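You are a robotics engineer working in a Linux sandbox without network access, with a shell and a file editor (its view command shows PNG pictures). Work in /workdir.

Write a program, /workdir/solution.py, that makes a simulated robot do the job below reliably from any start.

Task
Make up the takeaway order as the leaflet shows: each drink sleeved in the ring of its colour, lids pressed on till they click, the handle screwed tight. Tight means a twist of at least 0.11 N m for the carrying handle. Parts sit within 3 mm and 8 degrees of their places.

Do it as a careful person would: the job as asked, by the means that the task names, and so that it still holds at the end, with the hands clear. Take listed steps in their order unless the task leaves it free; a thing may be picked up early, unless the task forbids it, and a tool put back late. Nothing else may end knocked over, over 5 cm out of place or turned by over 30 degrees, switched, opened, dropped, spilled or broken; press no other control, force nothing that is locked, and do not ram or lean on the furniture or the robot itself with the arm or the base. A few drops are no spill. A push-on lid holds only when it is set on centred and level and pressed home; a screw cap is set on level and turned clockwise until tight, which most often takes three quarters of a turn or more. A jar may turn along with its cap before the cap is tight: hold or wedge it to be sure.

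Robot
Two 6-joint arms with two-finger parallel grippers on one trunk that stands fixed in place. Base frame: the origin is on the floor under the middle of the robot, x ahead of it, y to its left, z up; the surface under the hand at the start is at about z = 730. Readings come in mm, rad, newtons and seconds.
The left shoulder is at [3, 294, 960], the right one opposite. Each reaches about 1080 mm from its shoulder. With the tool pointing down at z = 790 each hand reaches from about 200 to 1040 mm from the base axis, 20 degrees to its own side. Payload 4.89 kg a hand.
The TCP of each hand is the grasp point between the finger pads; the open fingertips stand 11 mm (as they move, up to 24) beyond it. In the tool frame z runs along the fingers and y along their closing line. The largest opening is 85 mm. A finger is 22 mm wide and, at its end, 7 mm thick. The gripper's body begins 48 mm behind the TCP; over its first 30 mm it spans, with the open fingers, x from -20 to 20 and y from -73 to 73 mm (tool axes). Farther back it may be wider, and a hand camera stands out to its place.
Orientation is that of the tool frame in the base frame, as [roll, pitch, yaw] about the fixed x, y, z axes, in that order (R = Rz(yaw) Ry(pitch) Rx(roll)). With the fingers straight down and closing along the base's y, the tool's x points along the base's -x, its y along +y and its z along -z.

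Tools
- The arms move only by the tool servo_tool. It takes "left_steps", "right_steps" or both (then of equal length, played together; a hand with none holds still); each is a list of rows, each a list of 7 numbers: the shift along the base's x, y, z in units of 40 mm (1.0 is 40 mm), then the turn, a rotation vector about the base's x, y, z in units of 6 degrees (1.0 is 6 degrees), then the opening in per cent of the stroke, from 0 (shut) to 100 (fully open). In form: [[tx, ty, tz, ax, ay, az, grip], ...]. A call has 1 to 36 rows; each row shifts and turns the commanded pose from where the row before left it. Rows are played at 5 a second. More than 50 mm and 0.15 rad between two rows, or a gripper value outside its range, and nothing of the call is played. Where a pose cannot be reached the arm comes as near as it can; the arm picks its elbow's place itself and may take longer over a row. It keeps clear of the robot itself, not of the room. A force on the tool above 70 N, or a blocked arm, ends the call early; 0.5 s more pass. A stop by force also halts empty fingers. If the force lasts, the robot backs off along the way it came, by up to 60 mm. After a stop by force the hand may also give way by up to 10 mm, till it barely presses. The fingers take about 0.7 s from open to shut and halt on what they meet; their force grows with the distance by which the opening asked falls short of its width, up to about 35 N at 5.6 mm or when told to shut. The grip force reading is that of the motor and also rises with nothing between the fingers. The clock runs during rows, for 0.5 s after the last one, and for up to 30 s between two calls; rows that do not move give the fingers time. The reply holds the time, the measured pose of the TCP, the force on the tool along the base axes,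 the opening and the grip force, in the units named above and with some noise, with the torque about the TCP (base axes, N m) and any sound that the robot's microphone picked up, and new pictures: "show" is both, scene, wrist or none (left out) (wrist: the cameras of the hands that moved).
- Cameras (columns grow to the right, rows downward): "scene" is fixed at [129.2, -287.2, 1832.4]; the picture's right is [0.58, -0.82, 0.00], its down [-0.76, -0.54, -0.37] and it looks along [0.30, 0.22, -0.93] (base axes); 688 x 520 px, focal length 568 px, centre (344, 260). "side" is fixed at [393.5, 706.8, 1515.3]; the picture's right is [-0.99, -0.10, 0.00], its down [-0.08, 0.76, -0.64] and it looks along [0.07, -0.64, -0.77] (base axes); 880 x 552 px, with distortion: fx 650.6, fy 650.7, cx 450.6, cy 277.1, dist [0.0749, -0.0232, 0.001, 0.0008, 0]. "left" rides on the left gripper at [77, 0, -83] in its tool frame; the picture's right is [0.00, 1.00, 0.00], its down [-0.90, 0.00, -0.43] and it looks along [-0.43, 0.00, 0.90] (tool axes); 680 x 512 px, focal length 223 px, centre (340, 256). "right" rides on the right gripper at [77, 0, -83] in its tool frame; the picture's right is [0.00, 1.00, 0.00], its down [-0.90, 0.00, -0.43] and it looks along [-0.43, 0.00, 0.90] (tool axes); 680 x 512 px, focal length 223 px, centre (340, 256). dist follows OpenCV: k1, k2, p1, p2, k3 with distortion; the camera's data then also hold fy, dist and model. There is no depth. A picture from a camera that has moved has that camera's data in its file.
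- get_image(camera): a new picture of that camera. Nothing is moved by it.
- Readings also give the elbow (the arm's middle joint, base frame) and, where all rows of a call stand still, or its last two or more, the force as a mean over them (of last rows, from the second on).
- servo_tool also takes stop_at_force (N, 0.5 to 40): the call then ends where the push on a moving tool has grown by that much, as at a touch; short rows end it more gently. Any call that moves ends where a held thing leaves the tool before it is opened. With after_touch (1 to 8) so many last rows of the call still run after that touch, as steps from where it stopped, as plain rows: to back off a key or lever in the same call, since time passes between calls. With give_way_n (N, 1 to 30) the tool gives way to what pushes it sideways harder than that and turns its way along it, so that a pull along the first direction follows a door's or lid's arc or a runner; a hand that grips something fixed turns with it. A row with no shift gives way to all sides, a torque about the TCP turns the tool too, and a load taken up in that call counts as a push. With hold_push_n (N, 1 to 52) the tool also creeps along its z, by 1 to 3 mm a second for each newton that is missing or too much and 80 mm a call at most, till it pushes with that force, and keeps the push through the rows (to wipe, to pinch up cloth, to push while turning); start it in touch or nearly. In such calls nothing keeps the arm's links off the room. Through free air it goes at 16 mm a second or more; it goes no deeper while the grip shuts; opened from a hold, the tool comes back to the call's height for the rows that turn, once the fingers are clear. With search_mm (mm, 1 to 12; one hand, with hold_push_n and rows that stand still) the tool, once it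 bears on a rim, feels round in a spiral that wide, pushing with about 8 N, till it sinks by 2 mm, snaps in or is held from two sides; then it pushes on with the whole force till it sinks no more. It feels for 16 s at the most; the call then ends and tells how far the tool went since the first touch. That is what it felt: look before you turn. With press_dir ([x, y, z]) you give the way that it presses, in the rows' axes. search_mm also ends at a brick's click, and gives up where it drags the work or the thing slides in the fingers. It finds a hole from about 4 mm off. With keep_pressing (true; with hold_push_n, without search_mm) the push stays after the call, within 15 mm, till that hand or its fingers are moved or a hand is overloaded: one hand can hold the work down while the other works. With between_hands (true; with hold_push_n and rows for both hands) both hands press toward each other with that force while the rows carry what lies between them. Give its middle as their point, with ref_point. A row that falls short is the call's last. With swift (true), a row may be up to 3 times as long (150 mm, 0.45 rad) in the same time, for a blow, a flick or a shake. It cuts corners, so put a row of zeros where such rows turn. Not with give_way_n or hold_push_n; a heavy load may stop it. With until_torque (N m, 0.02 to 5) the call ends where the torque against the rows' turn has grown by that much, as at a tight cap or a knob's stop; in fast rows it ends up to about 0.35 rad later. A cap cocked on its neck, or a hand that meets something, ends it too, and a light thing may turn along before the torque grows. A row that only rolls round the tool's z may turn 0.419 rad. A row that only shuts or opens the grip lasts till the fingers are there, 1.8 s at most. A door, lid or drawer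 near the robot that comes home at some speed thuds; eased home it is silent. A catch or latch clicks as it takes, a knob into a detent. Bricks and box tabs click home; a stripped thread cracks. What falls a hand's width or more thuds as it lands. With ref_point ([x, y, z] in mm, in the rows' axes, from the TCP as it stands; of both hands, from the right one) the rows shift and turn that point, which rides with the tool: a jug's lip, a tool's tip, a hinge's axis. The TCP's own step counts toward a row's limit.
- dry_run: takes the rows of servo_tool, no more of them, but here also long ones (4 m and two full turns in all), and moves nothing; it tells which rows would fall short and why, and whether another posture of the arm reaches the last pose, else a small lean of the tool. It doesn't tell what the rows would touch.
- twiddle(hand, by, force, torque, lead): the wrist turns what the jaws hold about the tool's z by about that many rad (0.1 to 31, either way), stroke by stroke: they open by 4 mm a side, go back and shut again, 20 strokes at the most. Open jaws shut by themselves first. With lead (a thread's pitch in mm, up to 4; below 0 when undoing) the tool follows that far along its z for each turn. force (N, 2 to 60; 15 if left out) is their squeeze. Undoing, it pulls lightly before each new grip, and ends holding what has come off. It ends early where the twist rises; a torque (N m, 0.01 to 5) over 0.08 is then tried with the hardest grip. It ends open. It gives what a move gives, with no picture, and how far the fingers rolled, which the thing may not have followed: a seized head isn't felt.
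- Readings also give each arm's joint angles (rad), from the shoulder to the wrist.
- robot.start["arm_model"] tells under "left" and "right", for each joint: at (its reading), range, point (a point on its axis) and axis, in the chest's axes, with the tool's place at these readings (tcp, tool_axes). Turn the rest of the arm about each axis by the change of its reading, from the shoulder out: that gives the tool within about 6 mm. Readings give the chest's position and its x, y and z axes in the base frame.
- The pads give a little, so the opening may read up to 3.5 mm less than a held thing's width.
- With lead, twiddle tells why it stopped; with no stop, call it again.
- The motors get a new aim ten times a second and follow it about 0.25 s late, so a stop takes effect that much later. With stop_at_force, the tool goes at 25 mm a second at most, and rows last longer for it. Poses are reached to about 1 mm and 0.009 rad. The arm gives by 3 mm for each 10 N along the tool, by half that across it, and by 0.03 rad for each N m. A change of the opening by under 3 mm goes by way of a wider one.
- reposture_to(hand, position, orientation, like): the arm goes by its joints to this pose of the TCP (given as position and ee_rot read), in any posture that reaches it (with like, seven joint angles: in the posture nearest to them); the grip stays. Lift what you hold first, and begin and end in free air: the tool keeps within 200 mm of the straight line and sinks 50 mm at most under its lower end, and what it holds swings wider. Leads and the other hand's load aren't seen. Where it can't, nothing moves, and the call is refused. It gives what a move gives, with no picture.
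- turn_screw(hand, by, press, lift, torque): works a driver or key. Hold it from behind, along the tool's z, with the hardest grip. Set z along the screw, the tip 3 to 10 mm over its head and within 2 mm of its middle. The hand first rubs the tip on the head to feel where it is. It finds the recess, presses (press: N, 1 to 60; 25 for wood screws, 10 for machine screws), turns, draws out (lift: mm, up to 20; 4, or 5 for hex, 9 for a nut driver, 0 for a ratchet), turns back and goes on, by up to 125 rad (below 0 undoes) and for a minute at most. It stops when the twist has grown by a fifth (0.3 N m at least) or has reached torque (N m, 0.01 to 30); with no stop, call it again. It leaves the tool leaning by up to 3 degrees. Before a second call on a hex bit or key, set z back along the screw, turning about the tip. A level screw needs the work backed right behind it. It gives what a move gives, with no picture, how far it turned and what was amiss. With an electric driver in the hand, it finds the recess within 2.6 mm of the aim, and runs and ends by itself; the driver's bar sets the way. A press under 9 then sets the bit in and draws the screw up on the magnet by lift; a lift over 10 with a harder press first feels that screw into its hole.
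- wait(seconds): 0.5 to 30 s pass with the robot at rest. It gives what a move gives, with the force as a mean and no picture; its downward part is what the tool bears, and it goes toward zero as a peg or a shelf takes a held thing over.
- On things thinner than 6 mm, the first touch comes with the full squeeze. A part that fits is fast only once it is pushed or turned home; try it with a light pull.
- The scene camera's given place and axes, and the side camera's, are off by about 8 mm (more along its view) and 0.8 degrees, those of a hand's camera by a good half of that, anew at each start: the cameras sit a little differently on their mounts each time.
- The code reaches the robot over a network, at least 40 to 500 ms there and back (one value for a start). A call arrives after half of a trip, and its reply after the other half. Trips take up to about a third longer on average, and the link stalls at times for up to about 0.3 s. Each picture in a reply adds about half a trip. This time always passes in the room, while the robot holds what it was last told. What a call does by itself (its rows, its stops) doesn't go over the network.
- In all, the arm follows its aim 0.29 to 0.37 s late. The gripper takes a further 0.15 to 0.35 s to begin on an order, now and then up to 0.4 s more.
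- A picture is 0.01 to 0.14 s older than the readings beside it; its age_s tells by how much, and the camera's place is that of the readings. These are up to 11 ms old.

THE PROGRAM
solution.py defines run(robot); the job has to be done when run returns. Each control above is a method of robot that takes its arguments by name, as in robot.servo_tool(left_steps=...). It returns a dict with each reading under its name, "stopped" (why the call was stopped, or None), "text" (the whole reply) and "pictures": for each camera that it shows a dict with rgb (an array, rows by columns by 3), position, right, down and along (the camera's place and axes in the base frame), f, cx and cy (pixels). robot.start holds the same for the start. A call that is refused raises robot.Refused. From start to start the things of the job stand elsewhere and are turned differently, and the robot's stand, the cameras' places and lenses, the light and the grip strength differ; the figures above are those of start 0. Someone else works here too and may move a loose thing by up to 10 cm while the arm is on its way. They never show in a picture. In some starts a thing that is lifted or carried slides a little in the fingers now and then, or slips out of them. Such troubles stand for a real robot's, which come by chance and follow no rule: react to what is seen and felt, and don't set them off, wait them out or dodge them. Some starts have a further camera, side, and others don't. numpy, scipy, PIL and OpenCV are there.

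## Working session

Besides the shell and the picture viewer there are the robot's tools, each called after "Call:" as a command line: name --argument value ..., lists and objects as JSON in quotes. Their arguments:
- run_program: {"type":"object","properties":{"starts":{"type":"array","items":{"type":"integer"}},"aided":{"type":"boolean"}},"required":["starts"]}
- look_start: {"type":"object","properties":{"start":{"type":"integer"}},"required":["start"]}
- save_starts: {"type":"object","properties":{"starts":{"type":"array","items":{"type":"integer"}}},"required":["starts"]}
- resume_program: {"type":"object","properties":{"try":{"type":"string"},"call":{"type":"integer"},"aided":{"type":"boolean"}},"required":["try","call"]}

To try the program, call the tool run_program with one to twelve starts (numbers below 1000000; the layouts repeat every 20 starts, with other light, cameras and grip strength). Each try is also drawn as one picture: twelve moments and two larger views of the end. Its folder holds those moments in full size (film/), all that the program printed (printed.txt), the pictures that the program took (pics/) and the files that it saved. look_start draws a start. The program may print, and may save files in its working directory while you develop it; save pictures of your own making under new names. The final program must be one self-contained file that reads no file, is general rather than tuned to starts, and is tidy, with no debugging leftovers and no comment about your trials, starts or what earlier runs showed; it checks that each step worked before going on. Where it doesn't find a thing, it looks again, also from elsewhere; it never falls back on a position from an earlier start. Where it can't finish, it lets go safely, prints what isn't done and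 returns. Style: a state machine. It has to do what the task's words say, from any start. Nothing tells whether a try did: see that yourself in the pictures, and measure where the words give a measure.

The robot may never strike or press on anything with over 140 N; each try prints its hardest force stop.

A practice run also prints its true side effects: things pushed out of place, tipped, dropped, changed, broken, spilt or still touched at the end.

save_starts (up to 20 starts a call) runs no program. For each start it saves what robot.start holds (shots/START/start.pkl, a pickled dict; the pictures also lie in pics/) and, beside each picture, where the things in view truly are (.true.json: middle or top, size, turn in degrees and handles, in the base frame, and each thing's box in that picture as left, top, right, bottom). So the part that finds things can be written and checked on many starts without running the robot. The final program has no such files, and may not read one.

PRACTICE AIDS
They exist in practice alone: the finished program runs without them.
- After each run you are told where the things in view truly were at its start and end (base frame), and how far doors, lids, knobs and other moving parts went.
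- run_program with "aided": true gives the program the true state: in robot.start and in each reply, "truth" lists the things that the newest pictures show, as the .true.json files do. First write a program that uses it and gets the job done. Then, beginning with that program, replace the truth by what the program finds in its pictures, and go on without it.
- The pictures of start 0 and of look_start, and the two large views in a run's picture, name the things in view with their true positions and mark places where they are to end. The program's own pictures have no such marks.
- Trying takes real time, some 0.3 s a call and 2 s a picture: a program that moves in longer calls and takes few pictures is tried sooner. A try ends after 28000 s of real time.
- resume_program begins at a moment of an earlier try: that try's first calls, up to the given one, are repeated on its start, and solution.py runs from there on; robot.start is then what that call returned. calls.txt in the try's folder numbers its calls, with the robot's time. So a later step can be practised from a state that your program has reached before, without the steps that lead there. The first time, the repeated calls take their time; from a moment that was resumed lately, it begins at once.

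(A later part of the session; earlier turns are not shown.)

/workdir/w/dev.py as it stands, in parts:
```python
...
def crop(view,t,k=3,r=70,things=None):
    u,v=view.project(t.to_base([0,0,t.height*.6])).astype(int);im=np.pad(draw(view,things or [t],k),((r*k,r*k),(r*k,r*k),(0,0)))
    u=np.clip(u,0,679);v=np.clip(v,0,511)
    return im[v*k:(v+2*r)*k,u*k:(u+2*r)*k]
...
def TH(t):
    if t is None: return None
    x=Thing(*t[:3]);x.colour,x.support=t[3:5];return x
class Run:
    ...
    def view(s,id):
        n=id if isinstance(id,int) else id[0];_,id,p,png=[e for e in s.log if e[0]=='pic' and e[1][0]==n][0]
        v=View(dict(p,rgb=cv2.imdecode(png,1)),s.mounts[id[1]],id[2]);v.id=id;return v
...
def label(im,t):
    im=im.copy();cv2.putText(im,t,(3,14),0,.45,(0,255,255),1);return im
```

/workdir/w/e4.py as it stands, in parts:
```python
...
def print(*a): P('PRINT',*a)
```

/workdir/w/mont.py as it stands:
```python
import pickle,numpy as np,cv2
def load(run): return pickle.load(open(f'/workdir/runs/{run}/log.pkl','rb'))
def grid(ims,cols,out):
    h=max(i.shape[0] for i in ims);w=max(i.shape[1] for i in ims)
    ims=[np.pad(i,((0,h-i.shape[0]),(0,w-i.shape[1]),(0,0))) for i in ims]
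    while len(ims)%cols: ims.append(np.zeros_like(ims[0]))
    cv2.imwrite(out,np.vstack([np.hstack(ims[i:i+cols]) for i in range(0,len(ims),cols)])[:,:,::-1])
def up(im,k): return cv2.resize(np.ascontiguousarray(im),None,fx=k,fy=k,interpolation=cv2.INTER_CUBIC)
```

Call:
run_program --starts '[101,103,110,119]'

```text
start 101: the program ran to its end; ended at 1840 s after 866 calls; force stops 0; side effects: none; picture: runs/021_start101/film.png
truly, at the start (base frame, mm): cup carrier middle [660.0, 25.0, 742.0], turned -91.0 degrees; cup sleeve middle [823.0, 504.0, 747.0], turned 78.0 degrees; espresso cup middle [625.0, -318.0, 763.0], turned 134.0 degrees; cream pot middle [649.0, 254.0, 742.0], turned -163.0 degrees; cup sleeve middle [554.0, -197.0, 747.0], turned 42.0 degrees; decaf cup middle [763.0, 288.0, 763.0], turned 11.0 degrees; cream pot middle [747.0, -172.0, 742.0], turned -18.0 degrees; cup sleeve middle [635.0, 398.0, 747.0], turned -29.0 degrees; macchiato cup middle [562.0, 237.0, 763.0], turned -148.0 degrees; cream pot middle [555.0, 382.0, 742.0], turned 105.0 degrees; cup sleeve middle [794.0, -282.0, 747.0], turned -102.0 degrees; mocha cup middle [457.0, -113.0, 763.0], turned -134.0 degrees; cream pot middle [444.0, -244.0, 742.0], turned -57.0 degrees; wrapped biscuit middle [505.0, 117.0, 761.0], turned -118.0 degrees; wrapped biscuit middle [468.0, 47.0, 761.0], turned -118.0 degrees; sip lid middle [461.0, 278.0, 738.0], turned 68.0 degrees
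truly, at the end (base frame, mm): cup carrier middle [660.0, 24.0, 742.0], turned -90.0 degrees; cup sleeve middle [708.0, 75.0, 762.0], turned 144.0 degrees; espresso cup middle [708.0, 75.0, 770.0], turned -165.0 degrees; cream pot middle [693.0, 145.0, 749.0], turned 117.0 degrees; cup sleeve middle [612.0, -28.0, 762.0], turned 131.0 degrees; decaf cup middle [708.0, -29.0, 770.0], turned -78.0 degrees; cream pot middle [691.0, -99.0, 749.0], turned 49.0 degrees; cup sleeve middle [613.0, 76.0, 762.0], turned -131.0 degrees; macchiato cup middle [613.0, 76.0, 770.0], turned 128.0 degrees; cream pot middle [628.0, 146.0, 749.0], turned 135.0 degrees; cup sleeve middle [709.0, -29.0, 762.0], turned -17.0 degrees; mocha cup middle [612.0, -28.0, 770.0], turned -73.0 degrees; cream pot middle [628.0, -98.0, 749.0], turned -135.0 degrees; wrapped biscuit middle [590.0, 24.0, 763.0], turned -90.0 degrees; wrapped biscuit middle [730.0, 23.0, 763.0], turned -91.0 degrees; sip lid middle [613.0, 76.0, 807.0], turned 49.0 degrees

start 103: the program ran to its end; ended at 1567 s after 425 calls; force stops 0; side effects: order biscuit on the floor; picture: runs/021_start103/film.png
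truly, at the start (base frame, mm): cup carrier middle [556.0, 33.0, 742.0], turned -93.0 degrees; cup sleeve middle [449.0, 253.0, 747.0], turned 143.0 degrees; espresso cup middle [643.0, -327.0, 763.0], turned -89.0 degrees; cream pot middle [345.0, 305.0, 742.0], turned -171.0 degrees; cup sleeve middle [732.0, -331.0, 747.0], turned -53.0 degrees; decaf cup middle [611.0, 326.0, 763.0], turned -14.0 degrees; cream pot middle [580.0, -437.0, 742.0], turned -159.0 degrees; cup sleeve middle [367.0, 466.0, 747.0], turned -25.0 degrees; macchiato cup middle [516.0, 381.0, 763.0], turned 102.0 degrees; cream pot middle [570.0, 241.0, 742.0], turned 108.0 degrees; cup sleeve middle [484.0, -320.0, 747.0], turned 82.0 degrees; mocha cup middle [621.0, -202.0, 763.0], turned -71.0 degrees; cream pot middle [456.0, -398.0, 742.0], turned -70.0 degrees; wrapped biscuit middle [377.0, 50.0, 761.0], turned -107.0 degrees; wrapped biscuit middle [354.0, -27.0, 761.0], turned -107.0 degrees; sip lid middle [764.0, 368.0, 738.0], turned 166.0 degrees
truly, at the end (base frame, mm): cup carrier middle [595.0, 235.0, 781.0], turned -109.0 degrees; cup sleeve middle [449.0, 253.0, 747.0], turned 143.0 degrees; espresso cup middle [640.0, -327.0, 763.0], turned -84.0 degrees; cream pot middle [345.0, 305.0, 742.0], turned -171.0 degrees; cup sleeve middle [732.0, -331.0, 747.0], turned -53.0 degrees; decaf cup middle [612.0, 377.0, 764.0], turned -19.0 degrees; cream pot middle [580.0, -437.0, 742.0], turned -159.0 degrees; cup sleeve middle [367.0, 466.0, 747.0], turned -25.0 degrees; macchiato cup middle [517.0, 376.0, 763.0], turned 92.0 degrees; cream pot middle [570.0, 241.0, 742.0], turned 108.0 degrees; cup sleeve middle [484.0, -320.0, 747.0], turned 82.0 degrees; mocha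 cup middle [621.0, -202.0, 763.0], turned -71.0 degrees; cream pot middle [456.0, -398.0, 742.0], turned -70.0 degrees; wrapped biscuit middle [203.0, 294.0, 13.0], turned -21.0 degrees; wrapped biscuit middle [354.0, -27.0, 761.0], turned -107.0 degrees; sip lid middle [764.0, 368.0, 738.0], turned 166.0 degrees

start 110: the program ran to its end; ended at 1083 s after 411 calls; force stops 0; side effects: none; picture: runs/021_start110/film.png
truly, at the start (base frame, mm): cup carrier middle [672.0, 21.0, 742.0], turned -89.0 degrees; cup sleeve middle [686.0, 222.0, 747.0], turned 80.0 degrees; espresso cup middle [730.0, -327.0, 763.0], turned 126.0 degrees; cream pot middle [552.0, 431.0, 742.0], turned 78.0 degrees; cup sleeve middle [896.0, -372.0, 747.0], turned -47.0 degrees; decaf cup middle [781.0, 246.0, 763.0], turned -104.0 degrees; cream pot middle [514.0, -190.0, 742.0], turned 124.0 degrees; cup sleeve middle [786.0, 478.0, 747.0], turned -144.0 degrees; macchiato cup middle [515.0, 288.0, 763.0], turned 46.0 degrees; cream pot middle [952.0, 278.0, 742.0], turned -110.0 degrees; cup sleeve middle [685.0, -189.0, 747.0], turned 123.0 degrees; mocha cup middle [828.0, -5.0, 763.0], turned -84.0 degrees; cream pot middle [625.0, -322.0, 742.0], turned -25.0 degrees; wrapped biscuit middle [520.0, 19.0, 761.0], turned -84.0 degrees; wrapped biscuit middle [528.0, -60.0, 761.0], turned -84.0 degrees; sip lid middle [657.0, 318.0, 738.0], turned -118.0 degrees
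truly, at the end (base frame, mm): cup carrier middle [689.0, 25.0, 742.0], turned -93.0 degrees; cup sleeve middle [686.0, 222.0, 747.0], turned 80.0 degrees; espresso cup middle [730.0, -327.0, 763.0], turned 126.0 degrees; cream pot middle [552.0, 431.0, 742.0], turned 78.0 degrees; cup sleeve middle [896.0, -372.0, 747.0], turned -47.0 degrees; decaf cup middle [781.0, 246.0, 763.0], turned -104.0 degrees; cream pot middle [514.0, -190.0, 742.0], turned 124.0 degrees; cup sleeve middle [786.0, 478.0, 747.0], turned -144.0 degrees; macchiato cup middle [515.0, 288.0, 763.0], turned 46.0 degrees; cream pot middle [952.0, 278.0, 742.0], turned -110.0 degrees; cup sleeve middle [685.0, -189.0, 747.0], turned 123.0 degrees; mocha cup middle [828.0, -5.0, 763.0], turned -84.0 degrees; cream pot middle [625.0, -322.0, 742.0], turned -25.0 degrees; wrapped biscuit middle [688.0, 83.0, 742.0], turned -166.0 degrees; wrapped biscuit middle [528.0, -60.0, 761.0], turned -84.0 degrees; sip lid middle [657.0, 318.0, 738.0], turned -118.0 degrees

start 119: the program ran to its end; ended at 1347 s after 518 calls; force stops 0; side effects: none; picture: runs/021_start119/film.png
truly, at the start (base frame, mm): cup carrier middle [645.0, -20.0, 742.0], turned -90.0 degrees; cup sleeve middle [633.0, 357.0, 747.0], turned -137.0 degrees; espresso cup middle [798.0, -364.0, 763.0], turned 76.0 degrees; cream pot middle [516.0, 460.0, 742.0], turned -117.0 degrees; cup sleeve middle [660.0, -294.0, 747.0], turned 93.0 degrees; decaf cup middle [819.0, 352.0, 763.0], turned -76.0 degrees; cream pot middle [670.0, -518.0, 742.0], turned -124.0 degrees; cup sleeve middle [745.0, 479.0, 747.0], turned -153.0 degrees; macchiato cup middle [746.0, 204.0, 763.0], turned 96.0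 degrees; cream pot middle [610.0, 214.0, 742.0], turned 28.0 degrees; cup sleeve middle [568.0, -282.0, 747.0], turned -170.0 degrees; mocha cup middle [749.0, -256.0, 763.0], turned -13.0 degrees; cream pot middle [454.0, -308.0, 742.0], turned -53.0 degrees; wrapped biscuit middle [451.0, 59.0, 761.0], turned -64.0 degrees; wrapped biscuit middle [486.0, -13.0, 761.0], turned -64.0 degrees; sip lid middle [492.0, 369.0, 738.0], turned -21.0 degrees
truly, at the end (base frame, mm): cup carrier middle [645.0, -20.0, 742.0], turned -90.0 degrees; cup sleeve middle [633.0, 357.0, 747.0], turned -137.0 degrees; espresso cup middle [798.0, -364.0, 763.0], turned 76.0 degrees; cream pot middle [516.0, 460.0, 742.0], turned -117.0 degrees; cup sleeve middle [660.0, -294.0, 747.0], turned 93.0 degrees; decaf cup middle [819.0, 352.0, 763.0], turned -76.0 degrees; cream pot middle [670.0, -518.0, 742.0], turned -124.0 degrees; cup sleeve middle [745.0, 479.0, 747.0], turned -153.0 degrees; macchiato cup middle [746.0, 204.0, 763.0], turned 96.0 degrees; cream pot middle [610.0, 214.0, 742.0], turned 28.0 degrees; cup sleeve middle [568.0, -282.0, 747.0], turned -170.0 degrees; mocha cup middle [749.0, -256.0, 763.0], turned -13.0 degrees; cream pot middle [454.0, -308.0, 742.0], turned -53.0 degrees; wrapped biscuit middle [753.0, 277.0, 735.0], turned -59.0 degrees; wrapped biscuit middle [574.0, -19.0, 763.0], turned -90.0 degrees; sip lid middle [492.0, 369.0, 738.0], turned -21.0 degrees
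```

```bash
cd /workdir; cat > w/show.sh <<'E'
# show.sh run [n]
grep -E 'PRINT|fallen [a-z]+ 5|rescue|retrieve done|stand_up done|dry|Error|Traceback' /workdir/runs/$1/out.txt | sed 's/  */ /g; s/lead \[[^]]*\]//; s/was picked up and put on the table//; s/PRINT//' | uniq -f2 | cut -c1-150 | head -${2:-40}
E
for s in 101; do echo == $s; sh w/show.sh 021_start$s 50; done; for s in 103 110 119; do echo == $s; sh w/show.sh 021_start$s 22; done
```

```text
== 101
[28 49]  In calibrate: the left camera's pictures of the carrier disagree
[106 210]  In carry: DROP biscuit 9/11 [588 26 933]
[134 279] fallen biscuit 5  mid [494.1 0.2 734. ] tilt 90 bottom 0.0 sup 0.88
[135 279] rescue right [504.3 2.2 756.1] yaw 11 pitch -45 room 12.4 arm room 12 rest tilt 0
[141 306] retrieve done [503.4 2.7 785.2] yaw 11 pitch -45 w 25.8 26.6 foot 33.4
[150 328]  A fallen biscuit .
[150 328] stand_up done [ 493.6 -293.1 811.1] yaw -22 pitch 45 w 42.0 0.0 
[202 439]  In carry: DROP biscuit 10/11 [590 27 930]
[230 510] fallen biscuit 5  mid [602.5 7.7 759. ] tilt 96 bottom 15.9 sup 0.94
[231 510] rescue right [595.3 7.7 773.2] yaw -0 pitch 30 room -6.3 arm room 56 rest tilt 4
[237 537] retrieve done [595. 7.3 807.7] yaw -0 pitch 30 w 10.2 26.8 foot 61.6
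[246 559]  A fallen biscuit .
[246 559] stand_up done [ 570.5 -424.2 810.7] yaw -94 pitch -65 w 42.0 0.1 
[330 724]  In carry: DROP pot 3/17 [660 223 915]
[358 786] fallen pot 5  mid [705. 241. 742.1] tilt 180 bottom 0.0 sup 0.93
[359 786] rescue left [698.2 236.8 756.6] yaw 31 pitch 35 room 23.3 arm room 23 rest tilt 90
[364 808] retrieve done [698.5 237.9 786.1] yaw 31 pitch 35 w 30.7 26.6 foot 53.7
[377 834]  A fallen pot .
[377 834] stand_up done [666.2 250.4 800.8] yaw -78 pitch -55 w 50.2 0.0 
[406 895] fallen pot 5  mid [669. 263.2 745.2] tilt 78 bottom 0.0 sup 0.77
[407 895] rescue left [666.5 273.7 758.8] yaw -77 pitch 25 room 8.0 arm room 10 rest tilt 0
[412 919] retrieve done [667.5 273.9 787.8] yaw -77 pitch 25 w 35.4 26.4 foot 43.1
[420 939]  A fallen pot .
[420 939] stand_up done [667.5 244.4 800.2] yaw -78 pitch -53 w 50.3 0.0 
[481 1058]  In carry: DROP handle 3/13 [649 -86 948]
[624 1365]  In carry: DROP sleeve 8/23 [751 330 928]
[700 1516]  In carry: DROP cup 5/16 [525 -74 957]
[744 1602]  In carry: DROP cup 5/21 [ 648 -204 956]
[866 1840]  The order is made up.
== 103
[52 105]  In carry: DROP biscuit 6/10 [488 36 930]
[80 179] fallen biscuit 5  mid [620.2 107. 742.5] tilt 90 bottom 0.0 sup 0.48
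[86 211] fallen biscuit 5  mid [632.6 96.9 742.5] tilt 90 bottom 0.0 sup 0.54
[92 245] fallen biscuit 5  mid [630.7 98.9 742.5] tilt 90 bottom 0.0 sup 0.55
[100 280] fallen biscuit 5  mid [625.7 58.2 742.5] tilt 90 bottom 0.0 sup 0.38
[106 324] fallen biscuit 5  mid [ 629.4 -328.8 756. ] tilt 180 bottom 0.0 sup 0.75
[107 324] rescue right [ 639.7 -333.9 765.7] yaw -27 pitch -50 room -19.3 arm room 5 rest tilt 85
[109 336]  In retrieve: stopped in row 4 (right hand): the force on the tool changed by as much as was asked; the commanded pose now lies on the row's
[138 418] fallen biscuit 5  mid [628.8 63.8 742.5] tilt 90 bottom 0.0 sup 0.53
[138 418]  In search: a biscuit is not in sight
[165 515] fallen biscuit 5  mid [ 640.8 -318.4 734. ] tilt 90 bottom 0.0 sup 0.22
[173 554] fallen biscuit 5  mid [631.3 67.2 742.5] tilt 90 bottom 0.0 sup 0.50
[173 554]  In search: a biscuit is not in sight
[200 650] fallen biscuit 5  mid [629.1 63.9 742.5] tilt 90 bottom 0.0 sup 0.55
[206 683] fallen biscuit 5  mid [623.6 105.1 742.5] tilt 90 bottom 0.0 sup 0.50
[212 717] fallen biscuit 5  mid [612.4 108.8 742.5] tilt 90 bottom 0.0 sup 0.40
[212 717]  In search: a biscuit is not in sight
[239 824] fallen biscuit 5  mid [623.9 105. 742.5] tilt 90 bottom 0.0 sup 0.53
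[239 824]  In search: a biscuit is not in sight
[266 933] fallen biscuit 5  mid [631.1 68.9 742.5] tilt 90 bottom 0.0 sup 0.50
[272 980] fallen biscuit 5  mid [640.1 82.2 742.5] tilt 90 bottom 0.0 sup 0.52
[272 980]  In search: a biscuit is not in sight
== 110
[50 107]  In carry: DROP biscuit 8/9 [601 19 930]
[78 178] fallen biscuit 5  mid [668.3 78.9 749.6] tilt 91 bottom 7.9 sup 0.80
[79 178] rescue left [664.1 89.5 763.1] yaw 112 pitch -50 room -12.4 arm room 9 rest tilt 1
[85 201]  In retrieve: the fingers missed the fallen biscuit
[114 272] fallen biscuit 5  mid [670.6 81.2 748. ] tilt 86 bottom 12.1 sup 0.70
[114 272] rescue left [669.3 86.1 769.8] yaw -76 pitch 20 room -10.2 arm room 39 rest tilt 1
[120 300]  In retrieve: the fingers missed the fallen biscuit
[149 368] fallen biscuit 5  mid [685. 82.9 741.8] tilt 90 bottom 7.3 sup 0.82
[150 368] rescue left [683.6 89. 765. ] yaw -78 pitch 25 room -13.2 arm room 23 rest tilt 0
[156 393]  In retrieve: the fingers missed the fallen biscuit
[185 467] fallen biscuit 5  mid [685. 82.9 742.5] tilt 90 bottom 7.7 sup 0.86
[186 467] rescue left [683.7 89. 765.4] yaw -78 pitch 25 room -13.6 arm room 24 rest tilt 0
[192 493]  In retrieve: the fingers missed the fallen biscuit
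[221 564] fallen biscuit 5  mid [685.4 82.8 741.8] tilt 90 bottom 7.2 sup 0.78
[222 564] rescue left [684. 88.9 764.9] yaw -78 pitch 25 room -13.3 arm room 23 rest tilt 0
[228 590]  In retrieve: the fingers missed the fallen biscuit
[257 660] fallen biscuit 5  mid [689. 83.4 741.9] tilt 90 bottom 6.4 sup 0.84
[258 660] rescue left [687.7 89.5 764.1] yaw -78 pitch 25 room -13.6 arm room 22 rest tilt 0
[264 686]  In retrieve: the fingers missed the fallen biscuit
[293 758] fallen biscuit 5  mid [688.4 83.4 742.5] tilt 90 bottom 7.8 sup 0.85
[294 758] rescue left [687.3 89.5 765.5] yaw -79 pitch 25 room -13.8 arm room 24 rest tilt 0
[300 784]  In retrieve: the fingers missed the fallen biscuit
== 119
[68 132]  In carry: DROP biscuit 6/16 [611 14 933]
[96 200] fallen biscuit 5  mid [708.5 163. 734. ] tilt 90 bottom 0.0 sup 0.94
[96 200] rescue left [708.5 163. 755.3] yaw -119 pitch 0 room 5.7 arm room 9 rest tilt 25
[102 229] retrieve done [708.8 164.1 783.8] yaw -119 pitch -0 w 26.1 37.0 foot 33.2
[113 257]  A fallen biscuit .
[113 257] stand_up done [734.4 304.5 809.1] yaw 121 pitch -65 w 42.1 0.2 
[142 327] fallen biscuit 5  mid [750.8 281.3 734. ] tilt 90 bottom 0.0 sup 0.88
[142 327] rescue left [752.1 279. 756.8] yaw 121 pitch 10 room 5.6 arm room 6 rest tilt 15
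[149 352] retrieve done [751.6 276.8 787. ] yaw 121 pitch 10 w 26.0 36.7 foot 34.4
[159 375]  A fallen biscuit .
[159 375] stand_up done [730.9 313.2 809.6] yaw 122 pitch -65 w 41.7 0.1 
[188 444] fallen biscuit 5  mid [755.4 275.1 734. ] tilt 90 bottom 0.0 sup 0.85
[188 444] rescue left [755.4 275.1 755.3] yaw 121 pitch 0 room 6.1 arm room 8 rest tilt 25
[193 468] retrieve done [756.6 275.6 785.5] yaw 122 pitch 0 w 25.9 37.2 foot 33.7
[202 490]  A fallen biscuit .
[202 490] stand_up done [734.5 307.5 809. ] yaw 121 pitch -65 w 42.1 0.1 
[231 565] fallen biscuit 5  mid [751.8 280.5 734. ] tilt 90 bottom 0.0 sup 0.84
[231 565] rescue left [752.4 279.4 756.1] yaw 121 pitch 5 room 8.9 arm room 9 rest tilt 20
[237 590] retrieve done [752.3 280.4 785.4] yaw 121 pitch 5 w 26.2 37.1 foot 33.8
[246 612]  A fallen biscuit .
[246 612] stand_up done [732.1 310.7 809.8] yaw 122 pitch -65 w 42.0 0.1 
[275 683] fallen biscuit 5  mid [751.6 280.4 734. ] tilt 90 bottom 0.0 sup 0.86
```

```bash
cd /workdir/w && grep -E 'fallen biscuit 4' ../runs/021_start103/out.txt | head -8 | cut -c1-130; sh show.sh 021_start103 60 | tail -n +23 | grep -vE 'sup 0.[0-4]|not in sight' | head -12; cat > v2.py <<'E'
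from dev import *
ims=[]
for a in sys.argv[1:]:
    r,n=a.split(':');R=Run(r);e=[e for e in R.fits if e[2]=='fallen' and e[1]==int(n) and len(e[3])==5][0];t=TH(e[5])
    for i in e[3][:2]: ims.append(label(crop(R.view(i),t,3,45),'%s %.2f'%(a[9:],t.support)))
mont.grid(ims,4,'a.png')
E
python3 v2.py 021_start103:92 021_start103:106 021_start110:78 021_start110:185
```

```text
[73 142]    fallen biscuit 4 lead [594. 102. 744.] mid [605.7 109.4 742.5] tilt 90 bottom 0.0 sup 0.47
[80 179]    fallen biscuit 4 lead [638.  74. 744.] mid [641.1  80.  742.5] tilt 90 bottom 0.0 sup 0.45
[86 211]    fallen biscuit 4 lead [630. 102. 756.] mid [639.8  86.1 742.5] tilt 90 bottom 0.0 sup 0.44
[92 245]    fallen biscuit 4 lead [594.  62. 744.] mid [607.5  61.4 767.4] tilt 68 bottom 15.7 sup 0.51
[100 280]    fallen biscuit 4 lead [346. -58. 852.] mid [354.  -39.3 734. ] tilt 90 bottom 0.0 sup 0.15
[100 280]    fallen biscuit 4 lead [582.  66. 804.] mid [586.2  77.6 756. ] tilt 0 bottom 0.0 sup 0.35
[100 280]    fallen biscuit 4 lead [ 622. -306.  780.] mid [ 628.7 -321.7  756. ] tilt 180 bottom 0.0 sup 0.57
[131 371]    fallen biscuit 4 lead [ 566. -258.  852.] mid [ 561.4 -252.2  864.8] tilt 37 bottom 106.4 sup 0.26
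[299 1065] fallen biscuit 5  mid [628.6 63.7 742.5] tilt 90 bottom 0.0 sup 0.51
[311 1141] fallen biscuit 5  mid [630.5 99.1 742.5] tilt 90 bottom 0.0 sup 0.52
[338 1247] fallen biscuit 5  mid [627.8 101.4 742.5] tilt 90 bottom 0.0 sup 0.53
[344 1280] fallen biscuit 5  mid [630.3 98.5 742.5] tilt 90 bottom 0.0 sup 0.50
[412 1532] fallen biscuit 5  mid [624.2 60.2 742.5] tilt 90 bottom 0.0 sup 0.55
[413 1532] rescue left [619. 54.8 757.9] yaw 46 pitch 30 room -18.6 arm room 14 rest tilt 0
[419 1556] retrieve done [619. 55.5 794.5] yaw 46 pitch 30 w 8.5 33.6 foot 43.1
[422 1561]  In stand_up: stopped in row 18 (left hand): the held thing left the tool; the commanded pose is now the measured one
[425 1567]  Not done: biscuit in slot 1; biscuit in slot 2; cream pot in well 1; cream pot in well 2; cream pot in well 3; cream pot in well 4; handle
```

View /workdir/w/a.png

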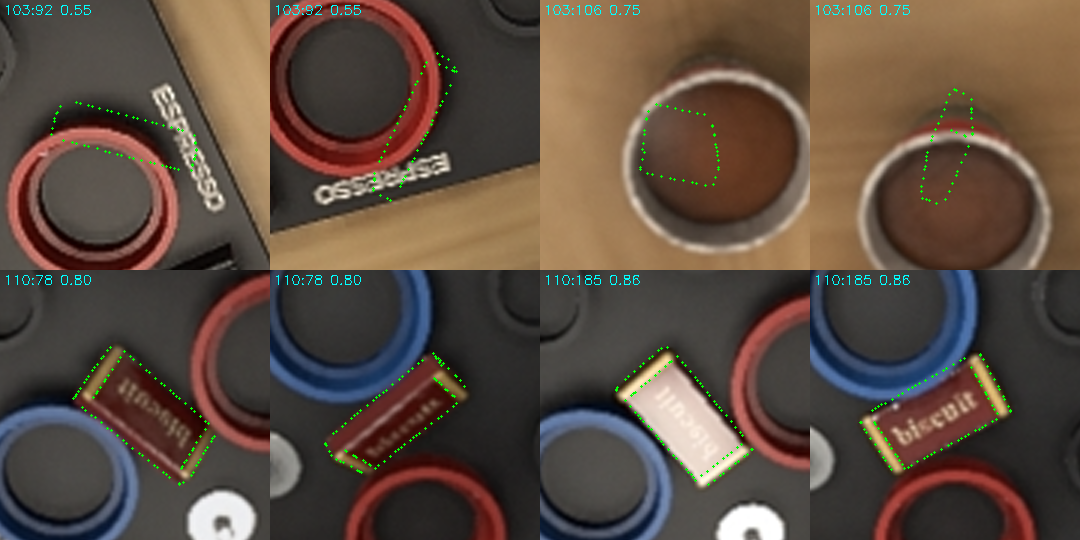

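```bash
cd /workdir/w && python3 - <<'E'
from dev import *
for r,h,ns in (('021_start103','left',range(416,423)),('021_start101','right',range(234,240)),('021_start110','left',range(81,86)),('021_start110','left',range(153,157))):
    R=Run(r)
    for n in ns:
        c=R.calls[n][3];print(r[-3:],n,R.calls[n][2],c.get(h+'_position'),c.get(h+'_contact_force'),c.get(h+'_moment'),c.get(h+'_grip_width'),bool(c.get('stopped')))
R=Run('019_start84')
for e in R.states:
    if e[2]=='align' and e[3]['held'][0] in('cup','handle'): c=R.calls[e[1]][3];print(e[3]['held'][0],c[e[3]['arm']+'_contact_force'],end='; ')
E
```

```text
103 416 {'stop_at_force': 3.0} [619.0, 55.6, 763.2] [-0.4, -0.9, 0.2] [0.0, 0.0, -0.01] 21.7 True
103 417 {} [618.4, 55.3, 764.1] [-0.2, -0.4, 0.1] [0.01, 0.02, 0.01] 21.7 False
103 418 {} [618.6, 55.8, 764.1] [1.3, 3.1, 1.4] [0.27, 0.46, -0.56] 11.9 False
103 419 {} [619.0, 55.5, 794.5] [-0.3, -0.5, -4.7] [0.05, -0.16, 0.1] 8.5 False
103 420 {} None None None None False
103 421 {} None None None None False
103 422 {} [629.6, 216.7, 930.1] [0.9, -0.6, 0.1] [0.03, 0.04, -0.03] 0.0 True
101 234 {'stop_at_force': 3.0} [594.8, 7.9, 775.4] [0.3, -0.4, 0.5] [0.01, -0.02, 0.0] 43.5 True
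101 235 {} [595.1, 6.9, 777.4] [0.4, -1.2, 0.3] [-0.01, -0.02, 0.01] 43.5 False
101 236 {} [595.1, 7.0, 777.8] [-0.1, -1.0, 0.5] [-0.01, 0.0, 0.04] 26.4 False
101 237 {} [595.0, 7.3, 807.7] [0.1, 0.0, 0.1] [-0.03, -0.03, -0.01] 10.2 False
101 238 {} None None None None False
101 239 {} None None None None False
110 81 {'stop_at_force': 5.0} [665.0, 88.5, 793.8] [-0.6, 0.0, -0.8] [-0.01, 0.03, -0.01] 38.5 False
110 82 {} [663.8, 89.0, 792.9] [-0.4, 0.6, 0.0] [0.02, -0.02, -0.02] 38.5 False
110 83 {'stop_at_force': 3.0} [664.4, 89.2, 775.8] [-2.2, 1.5, 0.6] [0.03, 0.0, 0.02] 38.5 True
110 84 {} [665.0, 87.9, 779.0] [0.7, 0.5, 0.1] [-0.03, 0.0, 0.0] 38.5 False
110 85 {} [665.0, 88.0, 779.0] [0.4, -0.5, 0.0] [-0.02, 0.01, -0.02] 0.0 False
110 153 {} [684.0, 88.7, 794.9] [0.9, 0.1, 0.1] [0.01, 0.02, 0.0] 38.7 False
110 154 {'stop_at_force': 3.0} [684.0, 88.7, 778.6] [-0.5, 1.1, 1.3] [-0.01, 0.0, 0.01] 38.7 True
110 155 {} [683.5, 87.4, 780.5] [0.5, -0.6, -0.9] [0.02, 0.0, -0.01] 38.7 False
110 156 {} [683.5, 87.4, 780.5] [-0.1, -0.3, -0.2] [0.01, 0.0, 0.02] 0.2 False
handle [0.8, -0.6, -0.5]; cup [0.0, -0.1, -1.1]; cup [0.1, -0.6, -0.9]; cup [0.3, 0.2, -1.8]; cup [-0.1, 0.0, -0.3]; 
```

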